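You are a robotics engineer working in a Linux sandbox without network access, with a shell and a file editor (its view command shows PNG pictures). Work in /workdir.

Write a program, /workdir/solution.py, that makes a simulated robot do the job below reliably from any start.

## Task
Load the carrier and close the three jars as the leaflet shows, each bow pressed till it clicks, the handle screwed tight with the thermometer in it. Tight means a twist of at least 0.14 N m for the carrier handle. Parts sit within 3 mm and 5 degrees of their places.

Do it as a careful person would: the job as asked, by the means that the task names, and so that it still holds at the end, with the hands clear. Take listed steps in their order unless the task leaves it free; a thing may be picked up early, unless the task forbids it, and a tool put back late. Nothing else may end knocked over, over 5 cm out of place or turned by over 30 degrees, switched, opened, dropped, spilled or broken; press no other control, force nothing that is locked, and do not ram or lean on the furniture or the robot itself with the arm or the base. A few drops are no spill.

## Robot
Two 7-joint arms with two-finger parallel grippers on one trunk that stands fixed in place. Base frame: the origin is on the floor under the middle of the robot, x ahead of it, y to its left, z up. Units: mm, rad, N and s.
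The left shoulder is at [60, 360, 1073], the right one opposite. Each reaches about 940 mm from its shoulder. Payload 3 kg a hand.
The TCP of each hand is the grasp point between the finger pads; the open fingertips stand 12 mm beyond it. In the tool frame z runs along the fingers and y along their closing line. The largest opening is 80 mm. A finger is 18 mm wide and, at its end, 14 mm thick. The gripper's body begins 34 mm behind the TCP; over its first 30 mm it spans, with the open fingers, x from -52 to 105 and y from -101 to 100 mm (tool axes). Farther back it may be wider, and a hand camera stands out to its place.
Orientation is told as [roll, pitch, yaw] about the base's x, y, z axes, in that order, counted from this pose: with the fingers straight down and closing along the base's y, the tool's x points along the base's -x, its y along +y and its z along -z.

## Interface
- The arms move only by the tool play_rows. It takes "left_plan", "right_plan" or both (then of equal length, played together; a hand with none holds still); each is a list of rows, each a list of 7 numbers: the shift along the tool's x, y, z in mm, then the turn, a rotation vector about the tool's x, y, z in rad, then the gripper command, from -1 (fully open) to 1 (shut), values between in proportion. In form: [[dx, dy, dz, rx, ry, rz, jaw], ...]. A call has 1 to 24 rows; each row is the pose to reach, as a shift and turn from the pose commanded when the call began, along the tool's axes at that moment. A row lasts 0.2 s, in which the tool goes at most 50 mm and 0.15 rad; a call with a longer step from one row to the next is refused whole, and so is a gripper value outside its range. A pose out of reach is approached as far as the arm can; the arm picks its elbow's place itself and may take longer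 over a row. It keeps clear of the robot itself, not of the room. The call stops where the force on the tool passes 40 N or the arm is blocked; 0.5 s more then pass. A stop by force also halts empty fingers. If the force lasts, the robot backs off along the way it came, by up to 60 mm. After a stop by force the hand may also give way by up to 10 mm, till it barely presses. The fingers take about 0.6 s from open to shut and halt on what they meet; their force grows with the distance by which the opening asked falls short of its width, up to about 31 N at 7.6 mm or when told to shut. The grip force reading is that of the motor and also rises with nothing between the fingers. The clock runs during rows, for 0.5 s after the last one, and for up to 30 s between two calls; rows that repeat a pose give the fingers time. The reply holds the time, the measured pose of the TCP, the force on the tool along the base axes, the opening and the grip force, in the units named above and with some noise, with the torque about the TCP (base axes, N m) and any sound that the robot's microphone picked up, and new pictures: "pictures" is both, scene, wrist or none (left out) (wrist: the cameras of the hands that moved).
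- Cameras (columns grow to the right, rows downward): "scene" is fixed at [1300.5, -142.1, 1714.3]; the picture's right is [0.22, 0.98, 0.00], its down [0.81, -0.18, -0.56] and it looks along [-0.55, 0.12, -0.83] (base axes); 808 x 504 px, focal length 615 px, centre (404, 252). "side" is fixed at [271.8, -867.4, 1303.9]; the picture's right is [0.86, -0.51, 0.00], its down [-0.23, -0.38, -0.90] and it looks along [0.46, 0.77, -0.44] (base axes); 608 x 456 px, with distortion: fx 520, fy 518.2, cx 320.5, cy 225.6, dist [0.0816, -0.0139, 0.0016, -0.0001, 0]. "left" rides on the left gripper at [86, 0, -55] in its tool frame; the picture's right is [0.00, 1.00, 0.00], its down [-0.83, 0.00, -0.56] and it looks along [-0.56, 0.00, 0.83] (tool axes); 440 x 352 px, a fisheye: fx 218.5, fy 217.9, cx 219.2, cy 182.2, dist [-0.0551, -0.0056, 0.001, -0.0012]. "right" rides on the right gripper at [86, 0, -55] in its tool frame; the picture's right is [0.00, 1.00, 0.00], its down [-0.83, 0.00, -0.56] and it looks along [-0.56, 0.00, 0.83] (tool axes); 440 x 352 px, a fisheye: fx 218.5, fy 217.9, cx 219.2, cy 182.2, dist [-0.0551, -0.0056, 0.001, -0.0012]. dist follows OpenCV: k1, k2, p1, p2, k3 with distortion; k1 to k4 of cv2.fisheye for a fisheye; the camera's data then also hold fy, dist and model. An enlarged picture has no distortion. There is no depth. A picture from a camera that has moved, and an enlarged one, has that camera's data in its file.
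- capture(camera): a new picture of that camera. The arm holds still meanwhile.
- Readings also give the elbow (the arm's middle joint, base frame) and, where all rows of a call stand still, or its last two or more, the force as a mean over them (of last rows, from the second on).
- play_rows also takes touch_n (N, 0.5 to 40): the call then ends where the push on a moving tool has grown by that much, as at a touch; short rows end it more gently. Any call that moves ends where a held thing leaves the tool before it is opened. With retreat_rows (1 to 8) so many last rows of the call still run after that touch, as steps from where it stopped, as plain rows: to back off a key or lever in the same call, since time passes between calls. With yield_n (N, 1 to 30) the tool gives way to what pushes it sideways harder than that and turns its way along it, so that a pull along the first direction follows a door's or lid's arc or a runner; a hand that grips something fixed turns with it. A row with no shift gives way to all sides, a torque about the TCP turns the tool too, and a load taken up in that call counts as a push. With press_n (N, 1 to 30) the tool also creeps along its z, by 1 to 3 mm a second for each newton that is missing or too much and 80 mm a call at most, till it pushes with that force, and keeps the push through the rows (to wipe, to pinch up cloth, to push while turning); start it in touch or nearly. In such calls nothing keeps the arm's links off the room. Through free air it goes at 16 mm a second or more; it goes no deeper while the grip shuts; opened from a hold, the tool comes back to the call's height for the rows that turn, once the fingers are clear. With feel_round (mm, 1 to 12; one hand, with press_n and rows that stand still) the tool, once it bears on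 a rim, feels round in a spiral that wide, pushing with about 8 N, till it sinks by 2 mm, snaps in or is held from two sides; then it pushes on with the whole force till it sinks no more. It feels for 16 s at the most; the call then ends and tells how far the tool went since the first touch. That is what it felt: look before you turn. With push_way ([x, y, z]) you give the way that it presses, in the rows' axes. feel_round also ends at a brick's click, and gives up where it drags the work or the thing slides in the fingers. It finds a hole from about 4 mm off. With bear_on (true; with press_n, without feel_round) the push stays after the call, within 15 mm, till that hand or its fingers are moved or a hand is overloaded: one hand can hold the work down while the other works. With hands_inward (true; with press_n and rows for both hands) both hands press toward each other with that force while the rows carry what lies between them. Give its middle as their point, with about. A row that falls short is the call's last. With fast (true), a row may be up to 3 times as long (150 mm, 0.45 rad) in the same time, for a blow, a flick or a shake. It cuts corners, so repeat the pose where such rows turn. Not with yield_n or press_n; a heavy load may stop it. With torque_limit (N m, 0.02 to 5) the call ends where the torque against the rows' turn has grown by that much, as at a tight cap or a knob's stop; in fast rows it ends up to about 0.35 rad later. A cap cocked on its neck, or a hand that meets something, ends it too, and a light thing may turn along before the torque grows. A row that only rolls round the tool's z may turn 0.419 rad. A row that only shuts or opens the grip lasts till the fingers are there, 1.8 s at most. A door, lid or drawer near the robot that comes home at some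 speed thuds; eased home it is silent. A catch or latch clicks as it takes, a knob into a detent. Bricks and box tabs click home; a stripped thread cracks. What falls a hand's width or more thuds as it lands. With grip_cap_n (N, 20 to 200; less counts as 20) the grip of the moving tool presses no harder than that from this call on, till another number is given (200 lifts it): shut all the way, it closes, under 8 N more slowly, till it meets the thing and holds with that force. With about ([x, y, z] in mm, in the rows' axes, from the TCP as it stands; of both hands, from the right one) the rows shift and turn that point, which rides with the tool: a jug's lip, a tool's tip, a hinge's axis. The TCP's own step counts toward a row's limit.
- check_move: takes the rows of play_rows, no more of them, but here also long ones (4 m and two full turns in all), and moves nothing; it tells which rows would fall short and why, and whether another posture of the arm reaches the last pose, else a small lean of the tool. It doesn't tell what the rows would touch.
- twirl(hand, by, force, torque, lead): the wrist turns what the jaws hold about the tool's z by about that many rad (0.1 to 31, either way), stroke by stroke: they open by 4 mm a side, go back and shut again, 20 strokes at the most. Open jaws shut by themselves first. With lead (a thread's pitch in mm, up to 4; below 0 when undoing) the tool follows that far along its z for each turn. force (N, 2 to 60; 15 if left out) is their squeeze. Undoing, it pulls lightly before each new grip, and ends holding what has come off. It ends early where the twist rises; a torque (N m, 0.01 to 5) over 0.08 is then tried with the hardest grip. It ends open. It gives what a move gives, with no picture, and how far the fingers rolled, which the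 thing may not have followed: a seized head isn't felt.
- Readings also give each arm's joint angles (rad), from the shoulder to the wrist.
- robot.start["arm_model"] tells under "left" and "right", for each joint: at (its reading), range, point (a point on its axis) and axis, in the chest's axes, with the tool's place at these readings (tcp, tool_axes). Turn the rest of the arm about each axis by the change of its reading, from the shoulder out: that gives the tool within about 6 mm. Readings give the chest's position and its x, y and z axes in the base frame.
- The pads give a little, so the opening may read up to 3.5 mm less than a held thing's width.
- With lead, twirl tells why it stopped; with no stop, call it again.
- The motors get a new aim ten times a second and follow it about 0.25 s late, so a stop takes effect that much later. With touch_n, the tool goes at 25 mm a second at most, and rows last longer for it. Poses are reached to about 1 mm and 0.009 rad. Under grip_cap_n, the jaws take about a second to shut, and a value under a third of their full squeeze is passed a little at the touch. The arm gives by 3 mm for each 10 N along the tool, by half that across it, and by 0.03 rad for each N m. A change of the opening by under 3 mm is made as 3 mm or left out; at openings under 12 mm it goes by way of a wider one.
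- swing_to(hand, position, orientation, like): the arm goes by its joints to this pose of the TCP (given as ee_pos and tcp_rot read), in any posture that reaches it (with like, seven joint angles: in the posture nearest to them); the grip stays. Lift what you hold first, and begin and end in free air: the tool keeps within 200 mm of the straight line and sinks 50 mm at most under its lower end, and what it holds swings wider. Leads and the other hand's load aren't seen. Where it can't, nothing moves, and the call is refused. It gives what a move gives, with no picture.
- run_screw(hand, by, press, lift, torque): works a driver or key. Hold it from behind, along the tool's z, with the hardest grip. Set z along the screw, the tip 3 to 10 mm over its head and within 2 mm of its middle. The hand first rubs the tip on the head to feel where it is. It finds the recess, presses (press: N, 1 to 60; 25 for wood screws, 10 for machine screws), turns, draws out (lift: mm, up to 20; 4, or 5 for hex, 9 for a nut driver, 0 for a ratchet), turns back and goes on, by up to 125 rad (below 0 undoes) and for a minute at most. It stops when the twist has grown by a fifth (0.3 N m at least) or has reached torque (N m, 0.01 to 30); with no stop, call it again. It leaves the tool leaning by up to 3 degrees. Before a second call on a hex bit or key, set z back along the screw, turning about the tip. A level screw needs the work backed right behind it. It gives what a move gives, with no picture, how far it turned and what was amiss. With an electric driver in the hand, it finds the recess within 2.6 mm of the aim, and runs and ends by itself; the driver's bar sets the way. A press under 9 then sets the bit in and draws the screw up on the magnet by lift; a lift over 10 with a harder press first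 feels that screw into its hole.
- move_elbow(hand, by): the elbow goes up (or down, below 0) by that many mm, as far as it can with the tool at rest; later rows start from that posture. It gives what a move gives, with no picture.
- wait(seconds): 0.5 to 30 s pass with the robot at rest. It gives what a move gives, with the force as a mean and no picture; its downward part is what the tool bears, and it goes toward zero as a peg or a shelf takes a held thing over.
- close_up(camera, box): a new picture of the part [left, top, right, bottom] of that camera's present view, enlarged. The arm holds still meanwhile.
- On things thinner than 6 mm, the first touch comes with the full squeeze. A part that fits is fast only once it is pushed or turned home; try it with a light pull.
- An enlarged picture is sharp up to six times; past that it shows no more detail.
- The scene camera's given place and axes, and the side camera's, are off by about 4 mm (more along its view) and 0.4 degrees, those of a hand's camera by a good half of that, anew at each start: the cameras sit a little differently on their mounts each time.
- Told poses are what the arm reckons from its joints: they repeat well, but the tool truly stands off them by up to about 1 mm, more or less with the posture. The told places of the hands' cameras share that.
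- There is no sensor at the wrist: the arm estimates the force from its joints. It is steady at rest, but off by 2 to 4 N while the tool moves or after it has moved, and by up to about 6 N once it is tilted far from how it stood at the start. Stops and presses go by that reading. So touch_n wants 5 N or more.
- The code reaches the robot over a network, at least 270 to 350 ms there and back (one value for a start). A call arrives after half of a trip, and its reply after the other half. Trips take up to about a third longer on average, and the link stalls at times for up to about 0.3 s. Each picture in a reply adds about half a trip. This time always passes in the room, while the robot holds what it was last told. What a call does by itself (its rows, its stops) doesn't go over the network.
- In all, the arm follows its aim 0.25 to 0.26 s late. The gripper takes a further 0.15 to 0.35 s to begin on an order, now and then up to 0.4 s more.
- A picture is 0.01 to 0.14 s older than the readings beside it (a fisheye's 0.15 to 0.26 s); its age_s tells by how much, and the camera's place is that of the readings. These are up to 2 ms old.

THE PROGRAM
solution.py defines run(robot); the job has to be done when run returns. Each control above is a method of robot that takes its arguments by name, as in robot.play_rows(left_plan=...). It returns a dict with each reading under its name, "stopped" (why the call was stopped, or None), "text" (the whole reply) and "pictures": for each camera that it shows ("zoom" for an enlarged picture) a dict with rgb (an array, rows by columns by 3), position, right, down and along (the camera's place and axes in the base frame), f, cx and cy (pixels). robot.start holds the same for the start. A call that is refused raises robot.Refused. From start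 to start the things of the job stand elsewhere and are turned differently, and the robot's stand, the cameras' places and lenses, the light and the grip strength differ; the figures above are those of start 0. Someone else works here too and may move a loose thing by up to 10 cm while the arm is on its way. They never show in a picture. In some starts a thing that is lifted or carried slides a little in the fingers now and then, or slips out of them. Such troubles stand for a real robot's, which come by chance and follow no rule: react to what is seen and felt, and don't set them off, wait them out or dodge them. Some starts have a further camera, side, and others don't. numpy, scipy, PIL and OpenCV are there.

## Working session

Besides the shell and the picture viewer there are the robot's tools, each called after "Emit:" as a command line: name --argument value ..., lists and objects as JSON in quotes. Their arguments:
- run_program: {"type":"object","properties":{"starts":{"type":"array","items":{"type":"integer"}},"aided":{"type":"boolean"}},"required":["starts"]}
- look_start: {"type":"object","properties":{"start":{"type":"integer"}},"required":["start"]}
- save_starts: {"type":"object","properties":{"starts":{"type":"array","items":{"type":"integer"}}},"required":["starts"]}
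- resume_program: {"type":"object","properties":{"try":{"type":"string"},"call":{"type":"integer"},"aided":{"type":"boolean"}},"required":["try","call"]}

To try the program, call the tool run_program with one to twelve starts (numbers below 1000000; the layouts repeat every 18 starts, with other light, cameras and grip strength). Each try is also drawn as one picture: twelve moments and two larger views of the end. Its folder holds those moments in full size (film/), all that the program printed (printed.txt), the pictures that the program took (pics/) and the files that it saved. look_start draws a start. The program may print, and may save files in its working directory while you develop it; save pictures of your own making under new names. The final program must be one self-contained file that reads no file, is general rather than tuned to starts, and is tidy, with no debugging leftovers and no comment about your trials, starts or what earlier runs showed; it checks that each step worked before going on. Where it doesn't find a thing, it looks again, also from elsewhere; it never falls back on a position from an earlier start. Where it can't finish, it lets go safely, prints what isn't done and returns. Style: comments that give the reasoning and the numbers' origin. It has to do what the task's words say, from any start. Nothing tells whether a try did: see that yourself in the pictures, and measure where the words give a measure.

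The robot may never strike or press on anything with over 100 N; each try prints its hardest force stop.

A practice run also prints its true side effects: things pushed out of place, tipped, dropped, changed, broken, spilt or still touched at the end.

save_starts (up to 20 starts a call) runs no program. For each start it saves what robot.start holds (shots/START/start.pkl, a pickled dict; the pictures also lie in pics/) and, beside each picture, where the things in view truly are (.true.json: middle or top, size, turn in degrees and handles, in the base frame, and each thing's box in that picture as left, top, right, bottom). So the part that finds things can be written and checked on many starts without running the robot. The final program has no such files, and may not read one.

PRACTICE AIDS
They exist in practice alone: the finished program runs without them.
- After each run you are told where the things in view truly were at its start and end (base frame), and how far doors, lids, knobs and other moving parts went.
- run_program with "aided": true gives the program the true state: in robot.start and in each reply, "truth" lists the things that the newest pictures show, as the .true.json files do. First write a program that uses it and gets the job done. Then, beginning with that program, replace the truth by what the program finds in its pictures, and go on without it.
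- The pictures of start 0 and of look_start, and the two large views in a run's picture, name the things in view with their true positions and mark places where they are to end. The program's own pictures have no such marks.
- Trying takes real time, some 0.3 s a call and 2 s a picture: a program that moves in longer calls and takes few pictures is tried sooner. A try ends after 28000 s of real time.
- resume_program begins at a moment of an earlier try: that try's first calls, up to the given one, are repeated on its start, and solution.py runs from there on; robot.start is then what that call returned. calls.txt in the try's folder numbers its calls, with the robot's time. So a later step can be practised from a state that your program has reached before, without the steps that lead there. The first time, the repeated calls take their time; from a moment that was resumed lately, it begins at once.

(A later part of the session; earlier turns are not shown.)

```bash
cd /workdir && cat src/p5_arm.py src/p6_grasps.py
```

```text
# ---------------------------------------------------------------- the arms

DOWN = np.diag([-1.0, 1.0, -1.0])       # the tool's axes at roll, pitch and yaw 0
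CAMERA = Pose((86, 0, -55), np.column_stack([EY, unit(np.array([-0.826, 0, -0.564])), unit(np.array([-0.564, 0, 0.826]))]))
PALM = [Box((0, 0, -67), (64, 204, 66)), Box((-42, 0, -67), (20, 60, 66))]
CAMERA_BOX = Box((68, 0, -56), (74, 50, 40))
BODY_POINTS = np.vstack([solid.skin(16) for solid in PALM + [CAMERA_BOX]])
# From the arm's model: the wrist's centre lies 207 mm up the tool and 88 mm towards the shoulder,
# and the stretched arm puts it 719 mm from there. 6 mm are kept in hand.
WRIST_BACK, WRIST_ASIDE, STRETCH = 207, 88, 713
# A hand travels this high over the table, which clears a jar (76) that someone has moved.
TRAVEL_FLOOR = 78
TRAVEL_GAP = 10
# Joint angles with the elbow up and in the plane of the arm, and the last joint in the middle of its range.
EASY_POSTURE = [0, 0.3, 0, 1.9, 0, 1.0, -0.8]


def fingers(opening):
    return [solid for side in (-1, 1) for solid in (
        Box((0, side * (opening / 2 + 7), -3), (18, 14, 30)), Box((0, side * (opening / 2 + 14), -24), (22, 26, 24)))]


@lru_cache(maxsize=None)
def finger_points(opening):
    return np.vstack([solid.skin(7) for solid in fingers(opening)])


def lean_of(pose):
    """The angle between the fingers and straight down."""
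    return np.arccos(np.clip(-pose.R[2, 2], -1, 1))


class Link:
    """The robot, with its latest readings."""

    def __init__(self, robot):
        self.robot, self.readings = robot, dict(robot.start)

    def call(self, name, **arguments):
        try:
            reply = getattr(self.robot, name)(**arguments)
        except self.robot.Refused as refusal:
            raise Trouble(f"{name} was refused: {refusal}") from None
        self.readings.update(reply)
        return reply


class Arm:
    def __init__(self, link, world, name):
        self.link, self.world, self.name = link, world, name
        self.side = 1 if name == "left" else -1
        self.shoulder = np.add(link.readings["chest position"], link.readings["arm_model"][name]["point"][0])
        # Far enough out for the upper arm to lean forward: while it stands upright, the posture drifts.
        self.home = Pose((620, 540 * self.side, 1000), turn(-self.side * np.pi / 2 * UP) @ DOWN)
        self.aim = self.pose        # the pose that the robot was last told to hold; rows count from it
        self.opening = 80           # as last told; 0 while it grips
        self.lens = Pose()          # where the camera truly is, seen from its told place
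        self.load = self.grasp = None
        self.tries = 0              # how often the load has been brought to its place since it was gripped

    def reading(self, name):
        return self.link.readings[f"{self.name}_{name}"]

    @property
    def pose(self):
        return Pose(self.reading("ee_pos"), Rotation.from_euler("xyz", self.reading("tcp_rot")).as_matrix() @ DOWN)

    # -- what the arm can do

    def wrist(self, pose):
        """The wrist's centre, and the direction from the tool's axis to it."""
        z = pose.R[:, 2]
        on_axis = pose.p - WRIST_BACK * z
        inward = self.shoulder - on_axis
        aside = unit(inward - z * (inward @ z))
        return on_axis + WRIST_ASIDE * aside, aside

    def stretch(self, pose):
        return np.linalg.norm(self.wrist(pose)[0] - self.shoulder)

    def twist(self, pose):
        """How far the last joint stands from the middle of its range, which lies 45 degrees off."""
        x, y, _ = self.wrist(pose)[1] @ pose.R
        return wrap(np.arctan2(y, x) + self.side * 45 * DEG)

    def reaches(self, pose):
        """The last joint has 164 degrees either way, of which 150 are used."""
        return self.stretch(pose) < STRETCH and abs(self.twist(pose)) < 150 * DEG

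    def hull(self, pose, opening, margin):
        """Points on the outside of hand, wrist and forearm, and the margin that each needs sideways.
        Wrist and forearm are about 120 mm thick: points 60 mm under their axis stand for them."""
        wrist = self.wrist(pose)[0]
        axis = [pose((0, 0, -130)), pose((0, 0, -WRIST_BACK)), wrist, wrist + 100 * unit(self.shoulder - wrist)]
        groups = [(pose(finger_points(opening)), margin), (pose(BODY_POINTS), margin + 6), (axis - 60 * UP, margin + 60)]
        return np.vstack([points for points, _ in groups]), np.concatenate([np.full(len(p), m, float) for p, m in groups])

    def room(self, pose, opening, margin, skip=()):
        return self.world.room(*self.hull(pose, opening, margin), skip)

    def travel_height(self, poses, opening):
        """The least height of the TCP at which hand and load clear all things at each of these poses."""
        flats = [pose.raised(-pose.p[2]) for pose in poses]
        points, margins = (np.concatenate(x) for x in zip(*(self.hull(flat, opening, 16) for flat in flats)))
        room = self.world.room(points, margins, [self.load], TRAVEL_FLOOR)
        if self.load:
            points = np.vstack([(flat @ self.load.offset)(self.load.shape.skin[::3]) for flat in flats])
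            room = min(room, self.world.room(points, np.full(len(points), 16.0), [self.load], TRAVEL_FLOOR / 2))
        return TRAVEL_GAP - room

    def span(self):
        """The gap between the fingers, whether they are open or grip."""
        return self.opening or round(self.reading("gripper_width"))

    # -- moving

    def split(self, pose):
        """The orientation as a yaw, counted so that a sweep stays in the last joint's range, and a lean."""
        lean = shortest_turn(-UP, pose.R[:, 2])
        yawed = turn(-lean) @ pose.R @ DOWN
        middle = heading(pose.p - self.shoulder) - self.side * 45 * DEG
        return middle + wrap(heading(yawed[:, 0]) - middle), lean @ yawed

    def way(self, a, b, step):
        """Poses from a (left out) to b, a row apart. What is gripped upright stays so all along.
        Where a turning, leaning hand would get out of reach, the way bends towards the shoulder."""
        (yaw_a, lean_a), (yaw_b, lean_b) = self.split(a), self.split(b)
        turning = abs(yaw_b - yaw_a) + np.linalg.norm(lean_b - lean_a)
        limit = max(STRETCH, self.stretch(a), self.stretch(b))

        def at(t):
            R = turn((yaw_a + t * (yaw_b - yaw_a)) * UP) @ turn(lean_a + t * (lean_b - lean_a)) @ DOWN
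            pose = Pose(a.p + t * (b.p - a.p), R)
            return pose.moved(1.1 * max(0, self.stretch(pose) - limit) * level(heading(self.shoulder - pose.p)))

        for count in itertools.count(int(np.ceil(max(np.linalg.norm(b.p - a.p) / step, turning / 0.13, 1)))):
            poses = [at(t) for t in np.arange(count + 1) / count]
            if np.linalg.norm(np.diff([pose.p for pose in poses], axis=0), axis=1).max() < 1.1 * step:
                return poses[1:]

    def follow(self, poses, **stops):
        """Play the poses as rows. Tells whether one of the stops that were asked for ended them."""
        for first in range(0, len(poses), 20):      # 20 rows turn by less than half a turn
            rows = [[*self.aim.local(pose.p).tolist(), *turn_of(self.aim.R.T @ pose.R).tolist(), 1 - self.opening / 40]
                    for pose in poses[first:first + 20]]
            reply = self.link.call("play_rows", **{f"{self.name}_plan": rows}, **stops)
            self.aim = poses[first + len(rows) - 1]
            give = np.linalg.norm(self.reading("wrist_force"))      # a stretched arm gives by up to 0.7 mm a newton
            short = np.linalg.norm(self.pose.p - self.aim.p) > 10 + give or angle_between(self.pose.R, self.aim.R) > 0.1
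            if reply["stopped"] or short or "press_n" in stops:
                self.aim = self.pose
            self.check_hold(reply["stopped"])
            if reply["stopped"] and stops and "passed its limit" not in reply["stopped"]:
                return True
            if reply["stopped"] or short and "press_n" not in stops:
                raise Trouble(reply["stopped"] or f"the {self.name} arm fell short")
        return False

    def glide(self, *corners):
        """Go through free air. Each corner is played twice, so that the arm doesn't cut it."""
        poses = []
        for a, b in zip((self.aim, *corners), corners):
            if np.linalg.norm(b.p - a.p) > 0.05 or angle_between(a.R, b.R) > 0.002:
                poses += poses[-1:] + self.way(a, b, 25 if self.load else 40)
        if poses:
            self.follow(poses)
            # After a stop the aim is known from one reading only, and the servo leaves that about
            # 0.5 mm off. So each free move corrects the aim by a part of what it misses.
            miss = self.pose.p - self.aim.p
            share = 0.3 if np.linalg.norm(miss) < 2 else 1.0
            self.aim = self.aim.turned(share * turn_of(self.pose.R @ self.aim.R.T), self.aim.p).moved(share * miss)

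    def settle(self, goal):
        """Glide to the goal, and again till the reading lies within 0.5 mm of it."""
        for _ in range(4):
            self.glide(goal)
            if np.linalg.norm(self.pose.p - goal.p) < 0.5:
                break

    def travel(self, goal):
        """Go up, across, and down as near to the goal as is safe without feeling the way."""
        height = self.travel_height([self.aim] + self.way(self.aim, goal, 25), self.span())
        lowest = self.travel_height([goal], self.span())
        self.glide(*(pose.raised(max(0, z - pose.p[2])) for pose, z in ((self.aim, height), (goal, height), (goal, lowest))))

    def feel(self, goal, force, step):
        """Go to the goal unless something is touched on the way; tells whether it was.
        The stop comes 0.25 s late, so the step sets how hard the touch gets."""
        return self.follow(self.way(self.aim, goal, step), touch_n=force)

    def withdraw(self):
        """Draw the open fingers back along their length."""
        self.glide(self.aim @ Pose((0, 0, -60)))

    def park(self):
        if np.linalg.norm(self.aim.p - self.home.p) > 5:
            self.travel(self.home)

    def straighten(self):
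        """A leaning hand leaves the elbow out at the side, from where joints run into their stops.
        Raise it again, and if that doesn't do, swing into the usual posture."""
        if abs(self.reading("joint angles")[2]) > 1:
            self.park()
            self.link.call("move_elbow", hand=self.name, by=300)
            if abs(self.reading("joint angles")[2]) > 1:
                self.link.call("swing_to", hand=self.name, position=self.home.p.tolist(), like=EASY_POSTURE,
                               orientation=Rotation.from_matrix(self.home.R @ DOWN).as_euler("xyz").tolist())
            self.aim = self.pose

    # -- the gripper

    def open(self, opening):
        if opening != self.opening:
            self.opening = opening
            self.follow([self.aim])

    def grip(self, thing, grasp):
        """Shut the fingers, and take the thing as the load if their gap is its width."""
        try:
            self.open(0)
            if abs(self.reading("gripper_width") - grasp.width) > 3.5:
                raise Trouble(f"the {self.name} hand missed the {thing.shape.name}")
        except Trouble:
            self.open(grasp.opening)
            raise
        self.load, self.grasp, self.tries = thing, grasp, 0
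        thing.put(thing.shape.spun_like(thing.pose, self.pose.R @ grasp.pose.R.T), self)
        # The pads square and centre it.
        spot, across = thing.offset(grasp.spot), thing.offset.R @ grasp.across
        thing.offset = thing.offset.turned(shortest_turn(across, EY), spot).moved(-spot[1] * EY)

    def check_hold(self, stopped):
        if self.load and ("left the tool" in (stopped or "") or self.reading("gripper_width") < self.grasp.width - 3.5):
            self.world.astray.append(self.load)
            self.release()
            raise Trouble(f"the {self.world.astray[-1].shape.name} slipped from the {self.name} hand")

    def release(self, opening=None):
        thing, self.load = self.load, None
        if thing and thing.base is self:
            thing.put(thing.pose, None)
        self.open(opening or self.grasp.opening)

    # -- the camera

    def screens(self, own_camera):
        return [(self.pose, solid) for solid in fingers(self.span()) + PALM + ([] if own_camera else [CAMERA_BOX])]

    def snap(self, box):
        picture = self.link.call("close_up", camera=self.name, box=box)["pictures"]["zoom"]
        axes = Rotation.from_matrix(np.column_stack([picture[k] for k in ("right", "down", "along")])).as_matrix()
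        return View(picture, Pose(picture["position"], axes) @ self.lens)

    def look(self, points):
        """An enlarged picture of the square of the fisheye (f 218.5, k1 -0.055, 440 x 352) that shows the points."""
        v = (self.pose @ CAMERA).local(points)
        angle = np.arctan2(np.linalg.norm(v[:, :2], axis=1), v[:, 2])[:, None]
        pixels = np.clip((219, 182) + 218.5 * angle * (1 - 0.055 * angle ** 2) * unit(v[:, :2]), (70, 30), (370, 330))
        half = max(np.ptp(pixels, axis=0).max() / 2, 37)        # 74 px are enlarged six times
        middle = np.clip((pixels.min(0) + pixels.max(0)) / 2, half, np.array((440, 352)) - half)
        return self.snap(np.rint([*(middle - half), *(middle + half)]).astype(int).tolist())

# ---------------------------------------------------------------- grasps and seats
# A part is put in its place from above, with a PLACE grasp. Bows, handle and thermometer lie on
# their sides: one hand picks them up with a GIVE grasp and holds them out to the other. Where reach
# or room allow neither, a MOVE grasp first takes the part to a free spot.

PLACE, GIVE, MOVE = range(3)


@dataclass(eq=False)
class Grasp:
    role: int
    pose: Pose          # of the tool, in the part's frame
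    spot: np.ndarray    # the point of the part between the pads
    across: np.ndarray  # the line along which they come to hold it
    width: float        # of the part there
    opening: int
    play: float         # how much higher the hand may stay, to keep `gap` over what lies below
    gap: float
    cost: float


def pad_point(depth, angle):
    """The point of a leaning pad that is to meet a part's spot. The pad gets lowest with one corner,
    so a flat part (depth 8 or more) is taken with the middle of what reaches down beside it."""
    pad = grid(np.linspace(-9, 9, 37), [0], np.linspace(-12, 12, 49))
    low = pad @ turn(EY * angle * DEG)[2]
    return pad[low >= low.max() - 2 * (12 - depth)].mean(0) if depth >= 8 else depth * UP


def grasps(role, spots, closing, along, width, opening, depth, play, lean=0, gap=1.5):
    """Grasps at these spots (best first), which lie `depth` beyond the TCP: either way round, and
    leaning by up to `lean` degrees about the closing line, which adds about 3.5 mm of reach a degree.
    A far, thin part may also be met 22 degrees askew, as it turns into line when the fingers shut."""
    found = []
    stances = [(angle, skew) for angle in range(-lean, lean + 1, 10) for skew in (0, -22, 22)
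               if skew == 0 or abs(angle) >= 40 and width < 30]
    for (rank, spot), y, (angle, skew) in itertools.product(enumerate(np.array(spots, float)), (closing, -closing), stances):
        R = turn(along * skew * DEG) @ np.column_stack([np.cross(y, along), y, along]) @ turn(EY * angle * DEG)
        pose = Pose(spot - R @ pad_point(depth, angle), R)
        # A giving hand has to keep its camera out of the taking hand's way.
        keeps_role = abs(angle) <= 10 if role == PLACE else angle == 0 and y is closing
        found.append(Grasp(role if keeps_role else MOVE, pose, spot, y, width, opening + (12 if skew else 0), play, gap,
                           cost=10 * rank + abs(angle) + 3 * abs(skew)))
    return found


def both(x, z):
    return [(x, 0, z), (-x, 0, z)]


def on_axis(*heights):
    return [(0, 0, z) for z in heights]


GRASPS = {shape: [grasp for family in families for grasp in grasps(*family)] for shape, families in {
    # role, spots, closing line, way of the fingers, width, opening, depth, play, lean, gap
    # By the wall of a cup, on the side away from the stud.
    CARRIER: [(MOVE, [CUPS[0] + 31 * level(a) + 16 * UP], level(a), -UP, 4, 20, 9, 0) for a in np.arange(0, 181, 30) * DEG],
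    JAR: [(PLACE, on_axis(50), EY, -UP, 57, 76, 7, 4, 50),                             # the flange
          (GIVE, on_axis(26), EX, -EY, 52, 76, 3, 4, 50)],                             # the belly
    # By its wall, so that it stays round, and with the fingertips no lower than the ring itself.
    RING: [(PLACE, [(0, 26, 1.5)], EY, -UP, 6, 20, 10.5, 1.5, 50, 0.3),
           (MOVE, [(0, 26, 1.5)], UP, -EY, 3, 16, 7, 1.5, 30)],                         # its faces
    LID: [(PLACE, on_axis(4), EY, -UP, 56, 74, 10, 1.5, 50),
          (MOVE, [(13, 0, 4)], EY, -UP, 54, 74, 10, 1.5, 50),                           # short of its middle
          (MOVE, [(0, 0, 4), (13, 0, 4)], EY, -EX, 55, 74, 5, 2, 30),                   # from the side
          (MOVE, [(0, 24, 6)], UP, -EY, 12, 28, 7, 1.5, 30)],                           # its faces
    BOW: [(PLACE, [(0, 0, 9)], EX, -UP, 15, 32, 6.5, 1, 50),                            # the hump, from above
          (GIVE, [(0, 0, -11)], EX, -EY, 62.5, 78, 8, 3, 50),                           # across both legs
          (MOVE, [(0, 0, 13), (0, 0, 16)], EX, -EY, 15, 28, 8, 3, 50),                  # across the hump
          (MOVE, both(30.8, -14) + both(30.8, -19), EX, -EY, 2, 16, 8, 3, 50),          # one leg
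          (MOVE, both(30, -11.3) + both(34, -11.3), UP, -EY, 26, 40, 8, 3, 50),         # one leg, lengthwise
          (MOVE, both(19.3, 0.6), UP, -EY, 2, 16, 8, 3, 10),                            # one shoulder
          (MOVE, both(22, 1), EY, -UP, 12, 28, 5, 2, 50),                               # one shoulder, from above
          (MOVE, both(30.8, -17), EX, UP, 2, 22, 4, 2, 50),                             # one leg, upside down
          (MOVE, both(30.8, -17), EY, UP, 12, 28, 4, 2, 50)],                           # the same by its edges
    HANDLE: [(PLACE, [(0, 0, 117)], EY, -UP, 31, 50, 5, 2),                             # the knob
             (GIVE, on_axis(70, 52, 86, 32), EX, -EY, 15, 32, 4, 4, 50),                # the shaft
             (MOVE, on_axis(117), EX, -EY, 31, 48, 4, 4, 50),                           # the knob, from the side
             (MOVE, on_axis(6), EX, -EY, 24, 40, 6, 2, 50),                             # the foot
             (MOVE, [(0, 13.5, 117.5)], UP, -EY, 25, 42, 8.5, 1, 50)],                  # the knob's ends
    THERMOMETER: [(PLACE, on_axis(77), EY, -UP, 42, 60, 3, 2),                          # the dial's rim
                  (GIVE, on_axis(48, 34, 20), EX, -EY, 5, 22, 5, 4, 40),                # the stem
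                  (MOVE, on_axis(22, 12), EX, -EY, 5, 22, 9, 3, 50),                    # the stem, just over the table
                  (MOVE, on_axis(77), EX, -EY, 42, 60, 4, 4, 60),                       # the rim, from the side
                  (MOVE, [(0, 13, 77)], UP, -EY, 11, 28, 5, 4, 50),                     # the dial's faces
                  (MOVE, on_axis(25), EX, unit(UP - 0.8 * EY), 5, 30, 4, 2, 10)],       # the stem, upside down
}.items()}

# How far off a part's pose may be (as for refine) when it lies anyhow, and when it has slid in the
# fingers (about the tool's axes: the pads leave x and z free).
ANYHOW = (4, 4, 4, 6, 6, 6)
IN_HAND = (2, 1, 2, 1.5, 2.5, 1.5)


def at_rest(shape, pose):
    """How far off the pose of a resting part may be. Long parts may lie with one end on the board."""
    vertical, long = np.abs(pose.R[2]) > 0.7, shape in (HANDLE, THERMOMETER)
    return np.concatenate([np.where(vertical, 0.5 + long, 4), np.where(vertical, 4, 4 * long)])


@dataclass(eq=False)
class Seat:
    shape: Shape
    pose: Pose          # in the carrier's frame
    entry: float        # how far over its seat the part first meets what guides it
    thing: Thing = None
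    fastened: bool = False  # whether the bow has clicked, or the handle got tight


THREAD = 5      # the handle comes to rest so far over its seat, where its thread begins


def seats():
    """The leaflet's steps in their order. It shows all three bows lying the same way."""
    stacks = [Seat(shape, Pose(cup + z * UP), entry)
              for shape, z, entry in ((JAR, 5, 15), (RING, 72, 9), (LID, 75, 6), (BOW, 88.5, 25)) for cup in CUPS]
    return stacks + [Seat(HANDLE, Pose(13 * UP), 10), Seat(THERMOMETER, Pose(73 * UP), 70)]
```

```bash
cd /workdir && cat src/p7_job.py
```

```text
# ---------------------------------------------------------------- looking and planning

MATCH = 0.45        # the least share of an outline that has to show in a close picture
GOOD_MATCH = 0.75   # with this share no other pose needs to be tried
LANE = PLATE + 25   # loose things keep so far from the carrier's middle, which leaves room to take them later
HOVER = 100         # a hand this far back from its grasp has the part in the middle of its picture


def hover(tool):
    return tool @ Pose((0, 0, -HOVER))


class Cell:
    """Both arms and what they know: finding things, and choosing how to take them and where to put them."""

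    def __init__(self, robot):
        self.link, self.world = Link(robot), World()
        self.arms = [Arm(self.link, self.world, name) for name in ("left", "right")]
        self.lane = None        # the stretch along which the carrier is to slide
        self.failed = []        # tool poses at which a pick went wrong

    def other(self, arm):
        return self.arms[arm is self.arms[0]]

    def use(self, arm):
        """The hands don't keep clear of each other, so one waits at its own side while the other works."""
        self.other(arm).park()
        return arm

    def overview(self, x, y, z):
        """A picture straight down from there, 64 degrees wide. The camera goes ahead of the hand,
        and the hand leans out by 24 degrees, so that the fingers stay at the picture's edge."""
        arm = self.use(self.arms[int(y < 0)])
        eye = np.array([np.clip(x, 600, 850), np.clip(y, -520, 520), z])
        outward = arm.side * max(0, arm.side * heading(eye - arm.shoulder))     # spares the last joint
        R = turn(outward * UP) @ turn(-24 * DEG * EY) @ turn(np.pi * UP) @ DOWN
        goal = Pose(eye - R @ CAMERA.p, R)
        arm.glide(arm.aim.raised(max(0, goal.p[2] - arm.aim.p[2])), goal)
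        return arm, arm.snap([119, 42, 319, 242])

    def survey(self, shift=0):
        """Eight overlapping pictures that take in all that the arms can reach, each with its arm."""
        return [self.overview(x - shift, side * (y + shift), 1150 - shift)
                for side in (1, -1) for x, y in ((650, 150), (850, 150), (850, 450), (650, 450))]

    def explore(self):
        """Find the carrier, use it to set the cameras right, and then find the rest in the same pictures."""
        for arm in self.arms:
            arm.lens = Pose()
        shots = self.survey()
        views = [view for _, view in shots]
        self.world.find_furniture(views)
        self.world.find_part(views, CARRIER, LYING[CARRIER])
        for arm in self.arms[::-1]:
            self.calibrate(arm)
        for arm, view in shots:
            view.camera = view.camera @ arm.lens
        self.world.find_furniture(views)
        for shape, ways in LYING.items():
            self.world.find_part(views, shape, ways[:1])
        if self.world.lacks(BOARD):
            self.find(BOARD)

    def find(self, shape, near=None):
        """Look for a part that isn't known: from three places over where it was, then all over the table.
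        Fallen parts are easily mistaken, so that search waits till there are pictures of everything."""
        views = []
        for shift in ((0, 0), (-70, 70), (70, -70)) if near is not None else ():
            views.append(self.overview(*(near[:2] + shift), 1080)[1])
            if self.world.find_part(views[-1:], shape, LYING[shape][:1]):
                return
        for shift in (0, 50):
            all_views = views + [view for _, view in self.survey(shift)]
            if any(self.world.find_part(all_views, shape, ways[shape]) for ways in (LYING, ASLANT) if shape in ways):
                return

    def lose(self, thing):
        """Forget where the thing was, and look for it. What stands in the carrier has moved with it."""
        known = self.world.things
        self.world.things = [other for other in known if thing not in (other, other.base)]
        try:
            self.find(thing.shape, thing.middle)
        finally:
            if thing.shape is CARRIER:
                for found in self.world.all(CARRIER):
                    thing.put(CARRIER.spun_like(found.pose, thing.pose.R), None)
                self.world.things = known

    def find_strays(self):
        while self.world.astray:
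            self.lose(self.world.astray.pop())

    def lookout(self, arm, point, yaw):
        """A pose with the point on the camera's axis, 210 mm off, as near this yaw as the arm can."""
        outward = turn(heading(point - arm.shoulder) * UP)
        for lean, off in sorted(grid([0, 15, 30, 45], range(-90, 91, 15)).tolist(), key=lambda o: o[0] + abs(o[1])):
            R = outward @ turn(-lean * DEG * EY) @ turn((yaw + off) * DEG * UP) @ DOWN
            pose = Pose(point - R @ CAMERA((0, 0, 210)), R)
            lift = max(0, arm.travel_height([pose], arm.span()) - pose.p[2])
            if lift < 40 and arm.reaches(pose.raised(lift)):
                return pose.raised(lift)
        raise Trouble(f"the {arm.name} camera can't get near enough")

    def visit(self, thing):
        """Bring the nearer camera close to the thing; gives its arm."""
        arm = self.use(self.arms[int(thing.middle[1] < 0)])
        arm.travel(self.lookout(arm, thing.middle, 0))
        return arm

    def calibrate(self, arm):
        """The camera sits up to about 6 mm off its told place. Seen from three sides, the carrier has
        to come out at one place, level and on the table; least squares give the camera's shift and turn."""
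        for _ in range(3):
            rows, sights = [], 0
            carrier = self.the(CARRIER)
            for yaw in (0, -90, -180):
                self.use(arm).travel(self.lookout(arm, carrier.middle, yaw * arm.side))
                view, fit_from = self.gaze(arm, carrier)
                fit = fit_from(carrier.pose, (5, 5, 4, 1, 1, 3))
                if fit.match < MATCH:
                    break
                R, lever = view.camera.R, np.cross(np.eye(3), view.camera.local(fit.pose.p))
                lean = shortest_turn(UP, fit.pose.R[:, 2])
                # Unknowns: shift, turn, the carrier's place. A fit is good to 0.4 mm and 0.2 degrees.
                rows += [np.column_stack([-R, R @ lever, np.eye(3), fit.pose.p]) / 0.4,
                         np.column_stack([0 * R, -R, 0 * R, lean])[:2] / (0.2 * DEG)]
                sights += 1
            if sights < 3:
                self.lose(carrier)
                continue
            priors = np.column_stack([np.eye(9), TABLE * np.eye(9)[8]]) * np.array([1 / 3] * 3 + [4 / DEG] * 3 + [0, 0, 2])[:, None]
            system = np.vstack(rows + [priors])
            x = np.linalg.lstsq(system[:, :9], system[:, 9], rcond=None)[0]
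            if np.abs(system[:, :9] @ x - system[:, 9]).max() < 4:
                arm.lens = arm.lens @ Pose(x[:3], turn(x[3:6]))
                carrier.put(Pose(x[6:], turn(heading(fit.pose.R[:, 0]) * UP)), None)
                return
        raise Trouble(f"the {arm.name} camera's pictures of the carrier don't agree")

    def loose(self, shape):
        """The parts of this kind that lie about; it looks for them if none is known."""
        if all(thing.base for thing in self.world.all(shape)):
            self.find(shape)
        things = [thing for thing in self.world.all(shape) if not thing.base]
        if not things:
            raise Trouble(f"no {shape.name} is to be seen")
        return things

    def the(self, shape):
        return self.loose(shape)[0]

    def gaze(self, arm, thing):
        """Take a close picture. Gives it, and a function that fits the thing in it near a pose."""
        shape, middle = thing.shape, thing.middle
        view = arm.look(middle + (thing.skin - middle) * (1 + 8 / shape.radius))
        screens = self.world.screens(but=thing) + arm.screens(True) + self.other(arm).screens(False)
        pivot = thing.base.grasp.spot if thing.base in self.arms else shape.middle
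        spin_shows = [1] * 5 + [shape.symmetry != ROUND]
        return view, lambda pose, loose: track(view, shape, pose, np.multiply(loose, spin_shows), pivot, screens)

    def sight(self, arm, thing, loose, looser):
        """Correct the thing's pose by a close picture; tells whether it showed there.
        A looser fit has more ways to match by chance, so it has to do clearly better."""
        fit_from = self.gaze(arm, thing)[1]
        fit = fit_from(thing.pose, loose)
        if fit.match < GOOD_MATCH:
            other = fit_from(thing.pose, looser)
            fit = other if other.match > max(fit.match, MATCH) + 0.12 else fit
        if fit.match >= MATCH:
            thing.put(fit.pose, thing.base)
        return fit.match >= MATCH

    def sight_lying(self, arm, thing):
        """The same for a thing that lies about, most likely flat. If it doesn't show, it is searched for."""
        view, fit_from = self.gaze(arm, thing)

        def resting(pose):
            return [fit_from(rest, at_rest(thing.shape, rest)) for rest in self.world.rests(thing, pose)]

        fits = resting(thing.pose)
        if all(fit.match < GOOD_MATCH for fit in fits):
            anyhow = fit_from(thing.pose, ANYHOW)
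            sunk = max(0, TABLE - anyhow.pose(thing.shape.skin)[:, 2].min())
            fits += resting(anyhow.pose) + [Fit(anyhow.pose.raised(sunk), anyhow.match - 0.12)]
            # From above, a bow on its feet looks like one on its hump; from here it doesn't.
            for rival in self.world.sightings([view], thing.shape, LYING[thing.shape], thing)[:2]:
                fits += [Fit(fit.pose, fit.match - 0.12) for fit in resting(rival)]
        fit = max(fits, key=lambda fit: fit.match)
        if fit.match >= MATCH:
            thing.put(fit.pose, None)
        else:
            self.world.refute(thing)
            self.find_strays()
        return fit.match >= MATCH

    def sight_held(self, arm, thing):
        """See how the thing lies in the hand that holds it. If the picture doesn't tell, the grasp does."""
        across = np.abs(thing.offset.R)
        loose = np.concatenate([IN_HAND[:3] @ across, IN_HAND[3:] @ across])
        loose[:3] += thing.base is not arm      # the two arms' readings differ by about a millimetre
        self.sight(arm, thing, loose, 2.5 * loose)

    def sight_carrier(self, arm):
        carrier = self.the(CARRIER)
        if not self.sight(arm, carrier, (3, 3, 0.7, 0, 0, 2), (8, 8, 0.7, 0, 0, 12)):
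            self.world.astray.append(carrier)
            raise Trouble("the carrier isn't where it was")
        return carrier

    def choose(self, thing, allowed=lambda arm, tool: True):
        """The best way to pick the thing up, as (cost, arm, grasp, tool pose), or None."""
        options, wire = [], thing.pose(thing.shape.wire)
        for spin, grasp in itertools.product(thing.shape.spins, GRASPS[thing.shape]):
            tool = thing.pose @ spin @ grasp.pose
            if 2 * DEG < abs(tool.R[2, 1]) < 12 * DEG:      # on a part that lies a little aslant, the pads stay level
                closing = tool.R[:, 1]
                tool = tool.turned(shortest_turn(closing, closing * (1, 1, 0)), (thing.pose @ spin)(grasp.spot))
            if lean_of(tool) < 55 * DEG:
                cost = 200 * grasp.role + grasp.cost + lean_of(tool) / DEG
                cost += 150 * sum(apart(tool.p, bad.p) < 15 and angle_between(tool.R, bad.R) < 0.3 for bad in self.failed)
                for arm in self.arms:
                    if all(map(arm.reaches, (tool, tool.raised(HOVER), hover(tool)))):
                        effort = 0.05 * arm.stretch(tool) + max(0, arm.stretch(tool) - 700) + 2 * abs(arm.twist(tool))
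                        effort += 4 * angle_between(tool.R, arm.aim.R) + 0.02 * apart(tool.p, arm.aim.p)
                        # 6 mm of room round the hand are better than the 2 that will do.
                        options += [(cost + effort + extra, margin, arm, grasp, tool) for margin, extra in ((6, 0), (2, 40))]
        for cost, margin, arm, grasp, tool in sorted(options, key=lambda option: option[0]):
            # The hand comes straight down, and must not land on the thing itself.
            if hidden(wire, tool.p - 1e4 * UP, [(tool, solid) for solid in fingers(grasp.opening) + PALM], 1).any():
                continue
            lift = max(0, grasp.gap - arm.room(tool, grasp.opening, margin, [thing]))
            if lift <= grasp.play and allowed(arm, tool):
                return cost, arm, grasp, tool.raised(lift)
        return None

    def free_places(self, but):
        """Places well on the table, and how far each lies from the nearest thing or the carrier's lane."""
        places = grid(np.arange(560.0, 900, 20), np.arange(-680.0, 681, 20), [TABLE])
        places = places[self.world.inland(places) > 70]
        skins = np.vstack([thing.skin[:, :2] for thing in self.world.things if thing is not but])
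        free = cKDTree(skins).query(places[:, :2])[0]
        if self.lane:
            free = np.minimum(free, from_stretch(places, *self.lane) - LANE)
        return places, free

    def laying(self, arm):
        """The hand's pose with the load on the table, in the nearest way of lying that isn't upside down.
        Where the hand can't lean that far, the load topples the rest of the way."""
        thing, held, options = arm.load, arm.pose, []
        rests = [lying.rests[-1] for lying in LYING[thing.shape] if lying.rests[-1][2, 2] > -0.5]
        for spin, rest in itertools.product(thing.shape.spins, rests):
            tilt = shortest_turn((thing.pose @ spin).R @ rest[2], UP)
            for share in np.linspace(1, 0, 16):
                tool = held.turned(share * tilt, thing.middle)
                tool = tool.raised(TABLE - (tool @ thing.offset)(thing.shape.skin)[:, 2].min())
                if share == 0 or lean_of(tool) < 55 * DEG and arm.hull(tool, arm.span(), 0)[0][:, 2].min() > TABLE - 2:
                    options.append(((1.5 - share) * np.linalg.norm(tilt), tool))
                    break
        return min(options, key=lambda option: option[0])[1]

    def resting_pose(self, arm):
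        """The tool pose that puts the load down on a free spot, from where it is easy to take."""
        thing, held = arm.load, self.laying(arm)
        places, free = self.free_places(thing)
        stretch = np.hypot(*(places - arm.shoulder)[:, :2].T)
        merit = np.minimum(free, 130) - 0.05 * np.hypot(*(places - thing.middle)[:, :2].T) - np.maximum(stretch - 740, 0)
        places = [places[i] for i in np.argsort(-merit) if free[i] > thing.shape.radius]
        offset, middle, found = thing.offset, (held @ thing.offset)(thing.shape.middle), []
        for place, angle in itertools.product(places, (0, 45, -45, 90, -90, 135, -135, 180)):
            tool = held.turned(angle * DEG * UP, middle).moved((place - middle) * (1, 1, 0))
            if arm.reaches(tool) and arm.reaches(tool.raised(HOVER)):
                lift = max(0, 0.3 - arm.room(tool, arm.grasp.opening, 6, [thing]))
                if lift < 10:
                    found.append(tool.raised(lift))
                    thing.put(tool @ offset, None)
                    choice = self.choose(thing)
                    easy = not self.world.rests(thing, thing.pose) or choice and choice[2].role != MOVE
                    thing.base, thing.offset = arm, offset
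                    if easy or len(found) == 60:
                        return found[-1 if easy else 0]
        if not found:
            raise Trouble(f"there is no room to put the {thing.shape.name} down")
        return found[0]

    def meeting(self, giver):
        """The giver's pose for a handover: over free table, with the hands leaning 45 degrees away from each
        other, so that they stand at a right angle, and with both cameras hanging down on the outside."""
        taker, thing = self.other(giver), giver.load
        R = turn(-giver.side * 45 * DEG * EX) @ giver.home.R
        places, free = self.free_places(thing)
        # A part that falls may bounce 100 mm, which should take it neither off the table nor among the jars.
        safety = np.minimum(self.world.inland(places), 150) + np.minimum(np.hypot(*(places - self.the(CARRIER).middle)[:, :2].T), 250)
        for place in places[np.argsort(0.2 * np.abs(places[:, 1]) + 0.1 * places[:, 0] - np.minimum(free, 100) - safety)]:
            give = Pose(place, R)
            grasp, take = self.taking(taker, give @ thing.offset, thing.shape)
            if giver.reaches(give.raised(150)) and taker.reaches(take.raised(150)):
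                lift = max(giver.travel_height([give], giver.span()) - give.p[2],
                           taker.travel_height([take], grasp.opening) - take.p[2])
                if giver.reaches(give.raised(lift)) and taker.reaches(take.raised(lift)):
                    return give.raised(lift)
        raise Trouble("the hands can't meet")

    def taking(self, taker, pose, shape):
        """The grasp and tool pose for taking a part that is held out at this pose."""
        R = turn(-taker.side * 45 * DEG * EX) @ taker.home.R
        options = [(grasp, pose @ spin @ grasp.pose) for spin in shape.spins for grasp in GRASPS[shape] if grasp.role == PLACE]
        return min(options, key=lambda option: angle_between(option[1].R, R))

    def placing(self, arm, seat_pose):
        """The seat's pose, spun so that the arm can best put its load there."""
        options = []
        for spin in arm.load.shape.spins:
            tool = seat_pose @ spin @ arm.load.offset.inv()
            if arm.reaches(tool) and arm.reaches(tool.raised(HOVER)):
                cost = arm.stretch(tool) / 30 + abs(arm.twist(tool))
                options.append((cost + 0.5 * angle_between(tool.R, arm.aim.R), spin, tool))
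        for _, spin, tool in sorted(options, key=lambda option: option[0]):
            if arm.room(tool, arm.grasp.opening, 2, [arm.load]) > -12 * (arm.load.shape is RING):   # see drop_ring
                return spin
        raise Trouble(f"the {arm.name} hand can't get to the {arm.load.shape.name}'s place")
```

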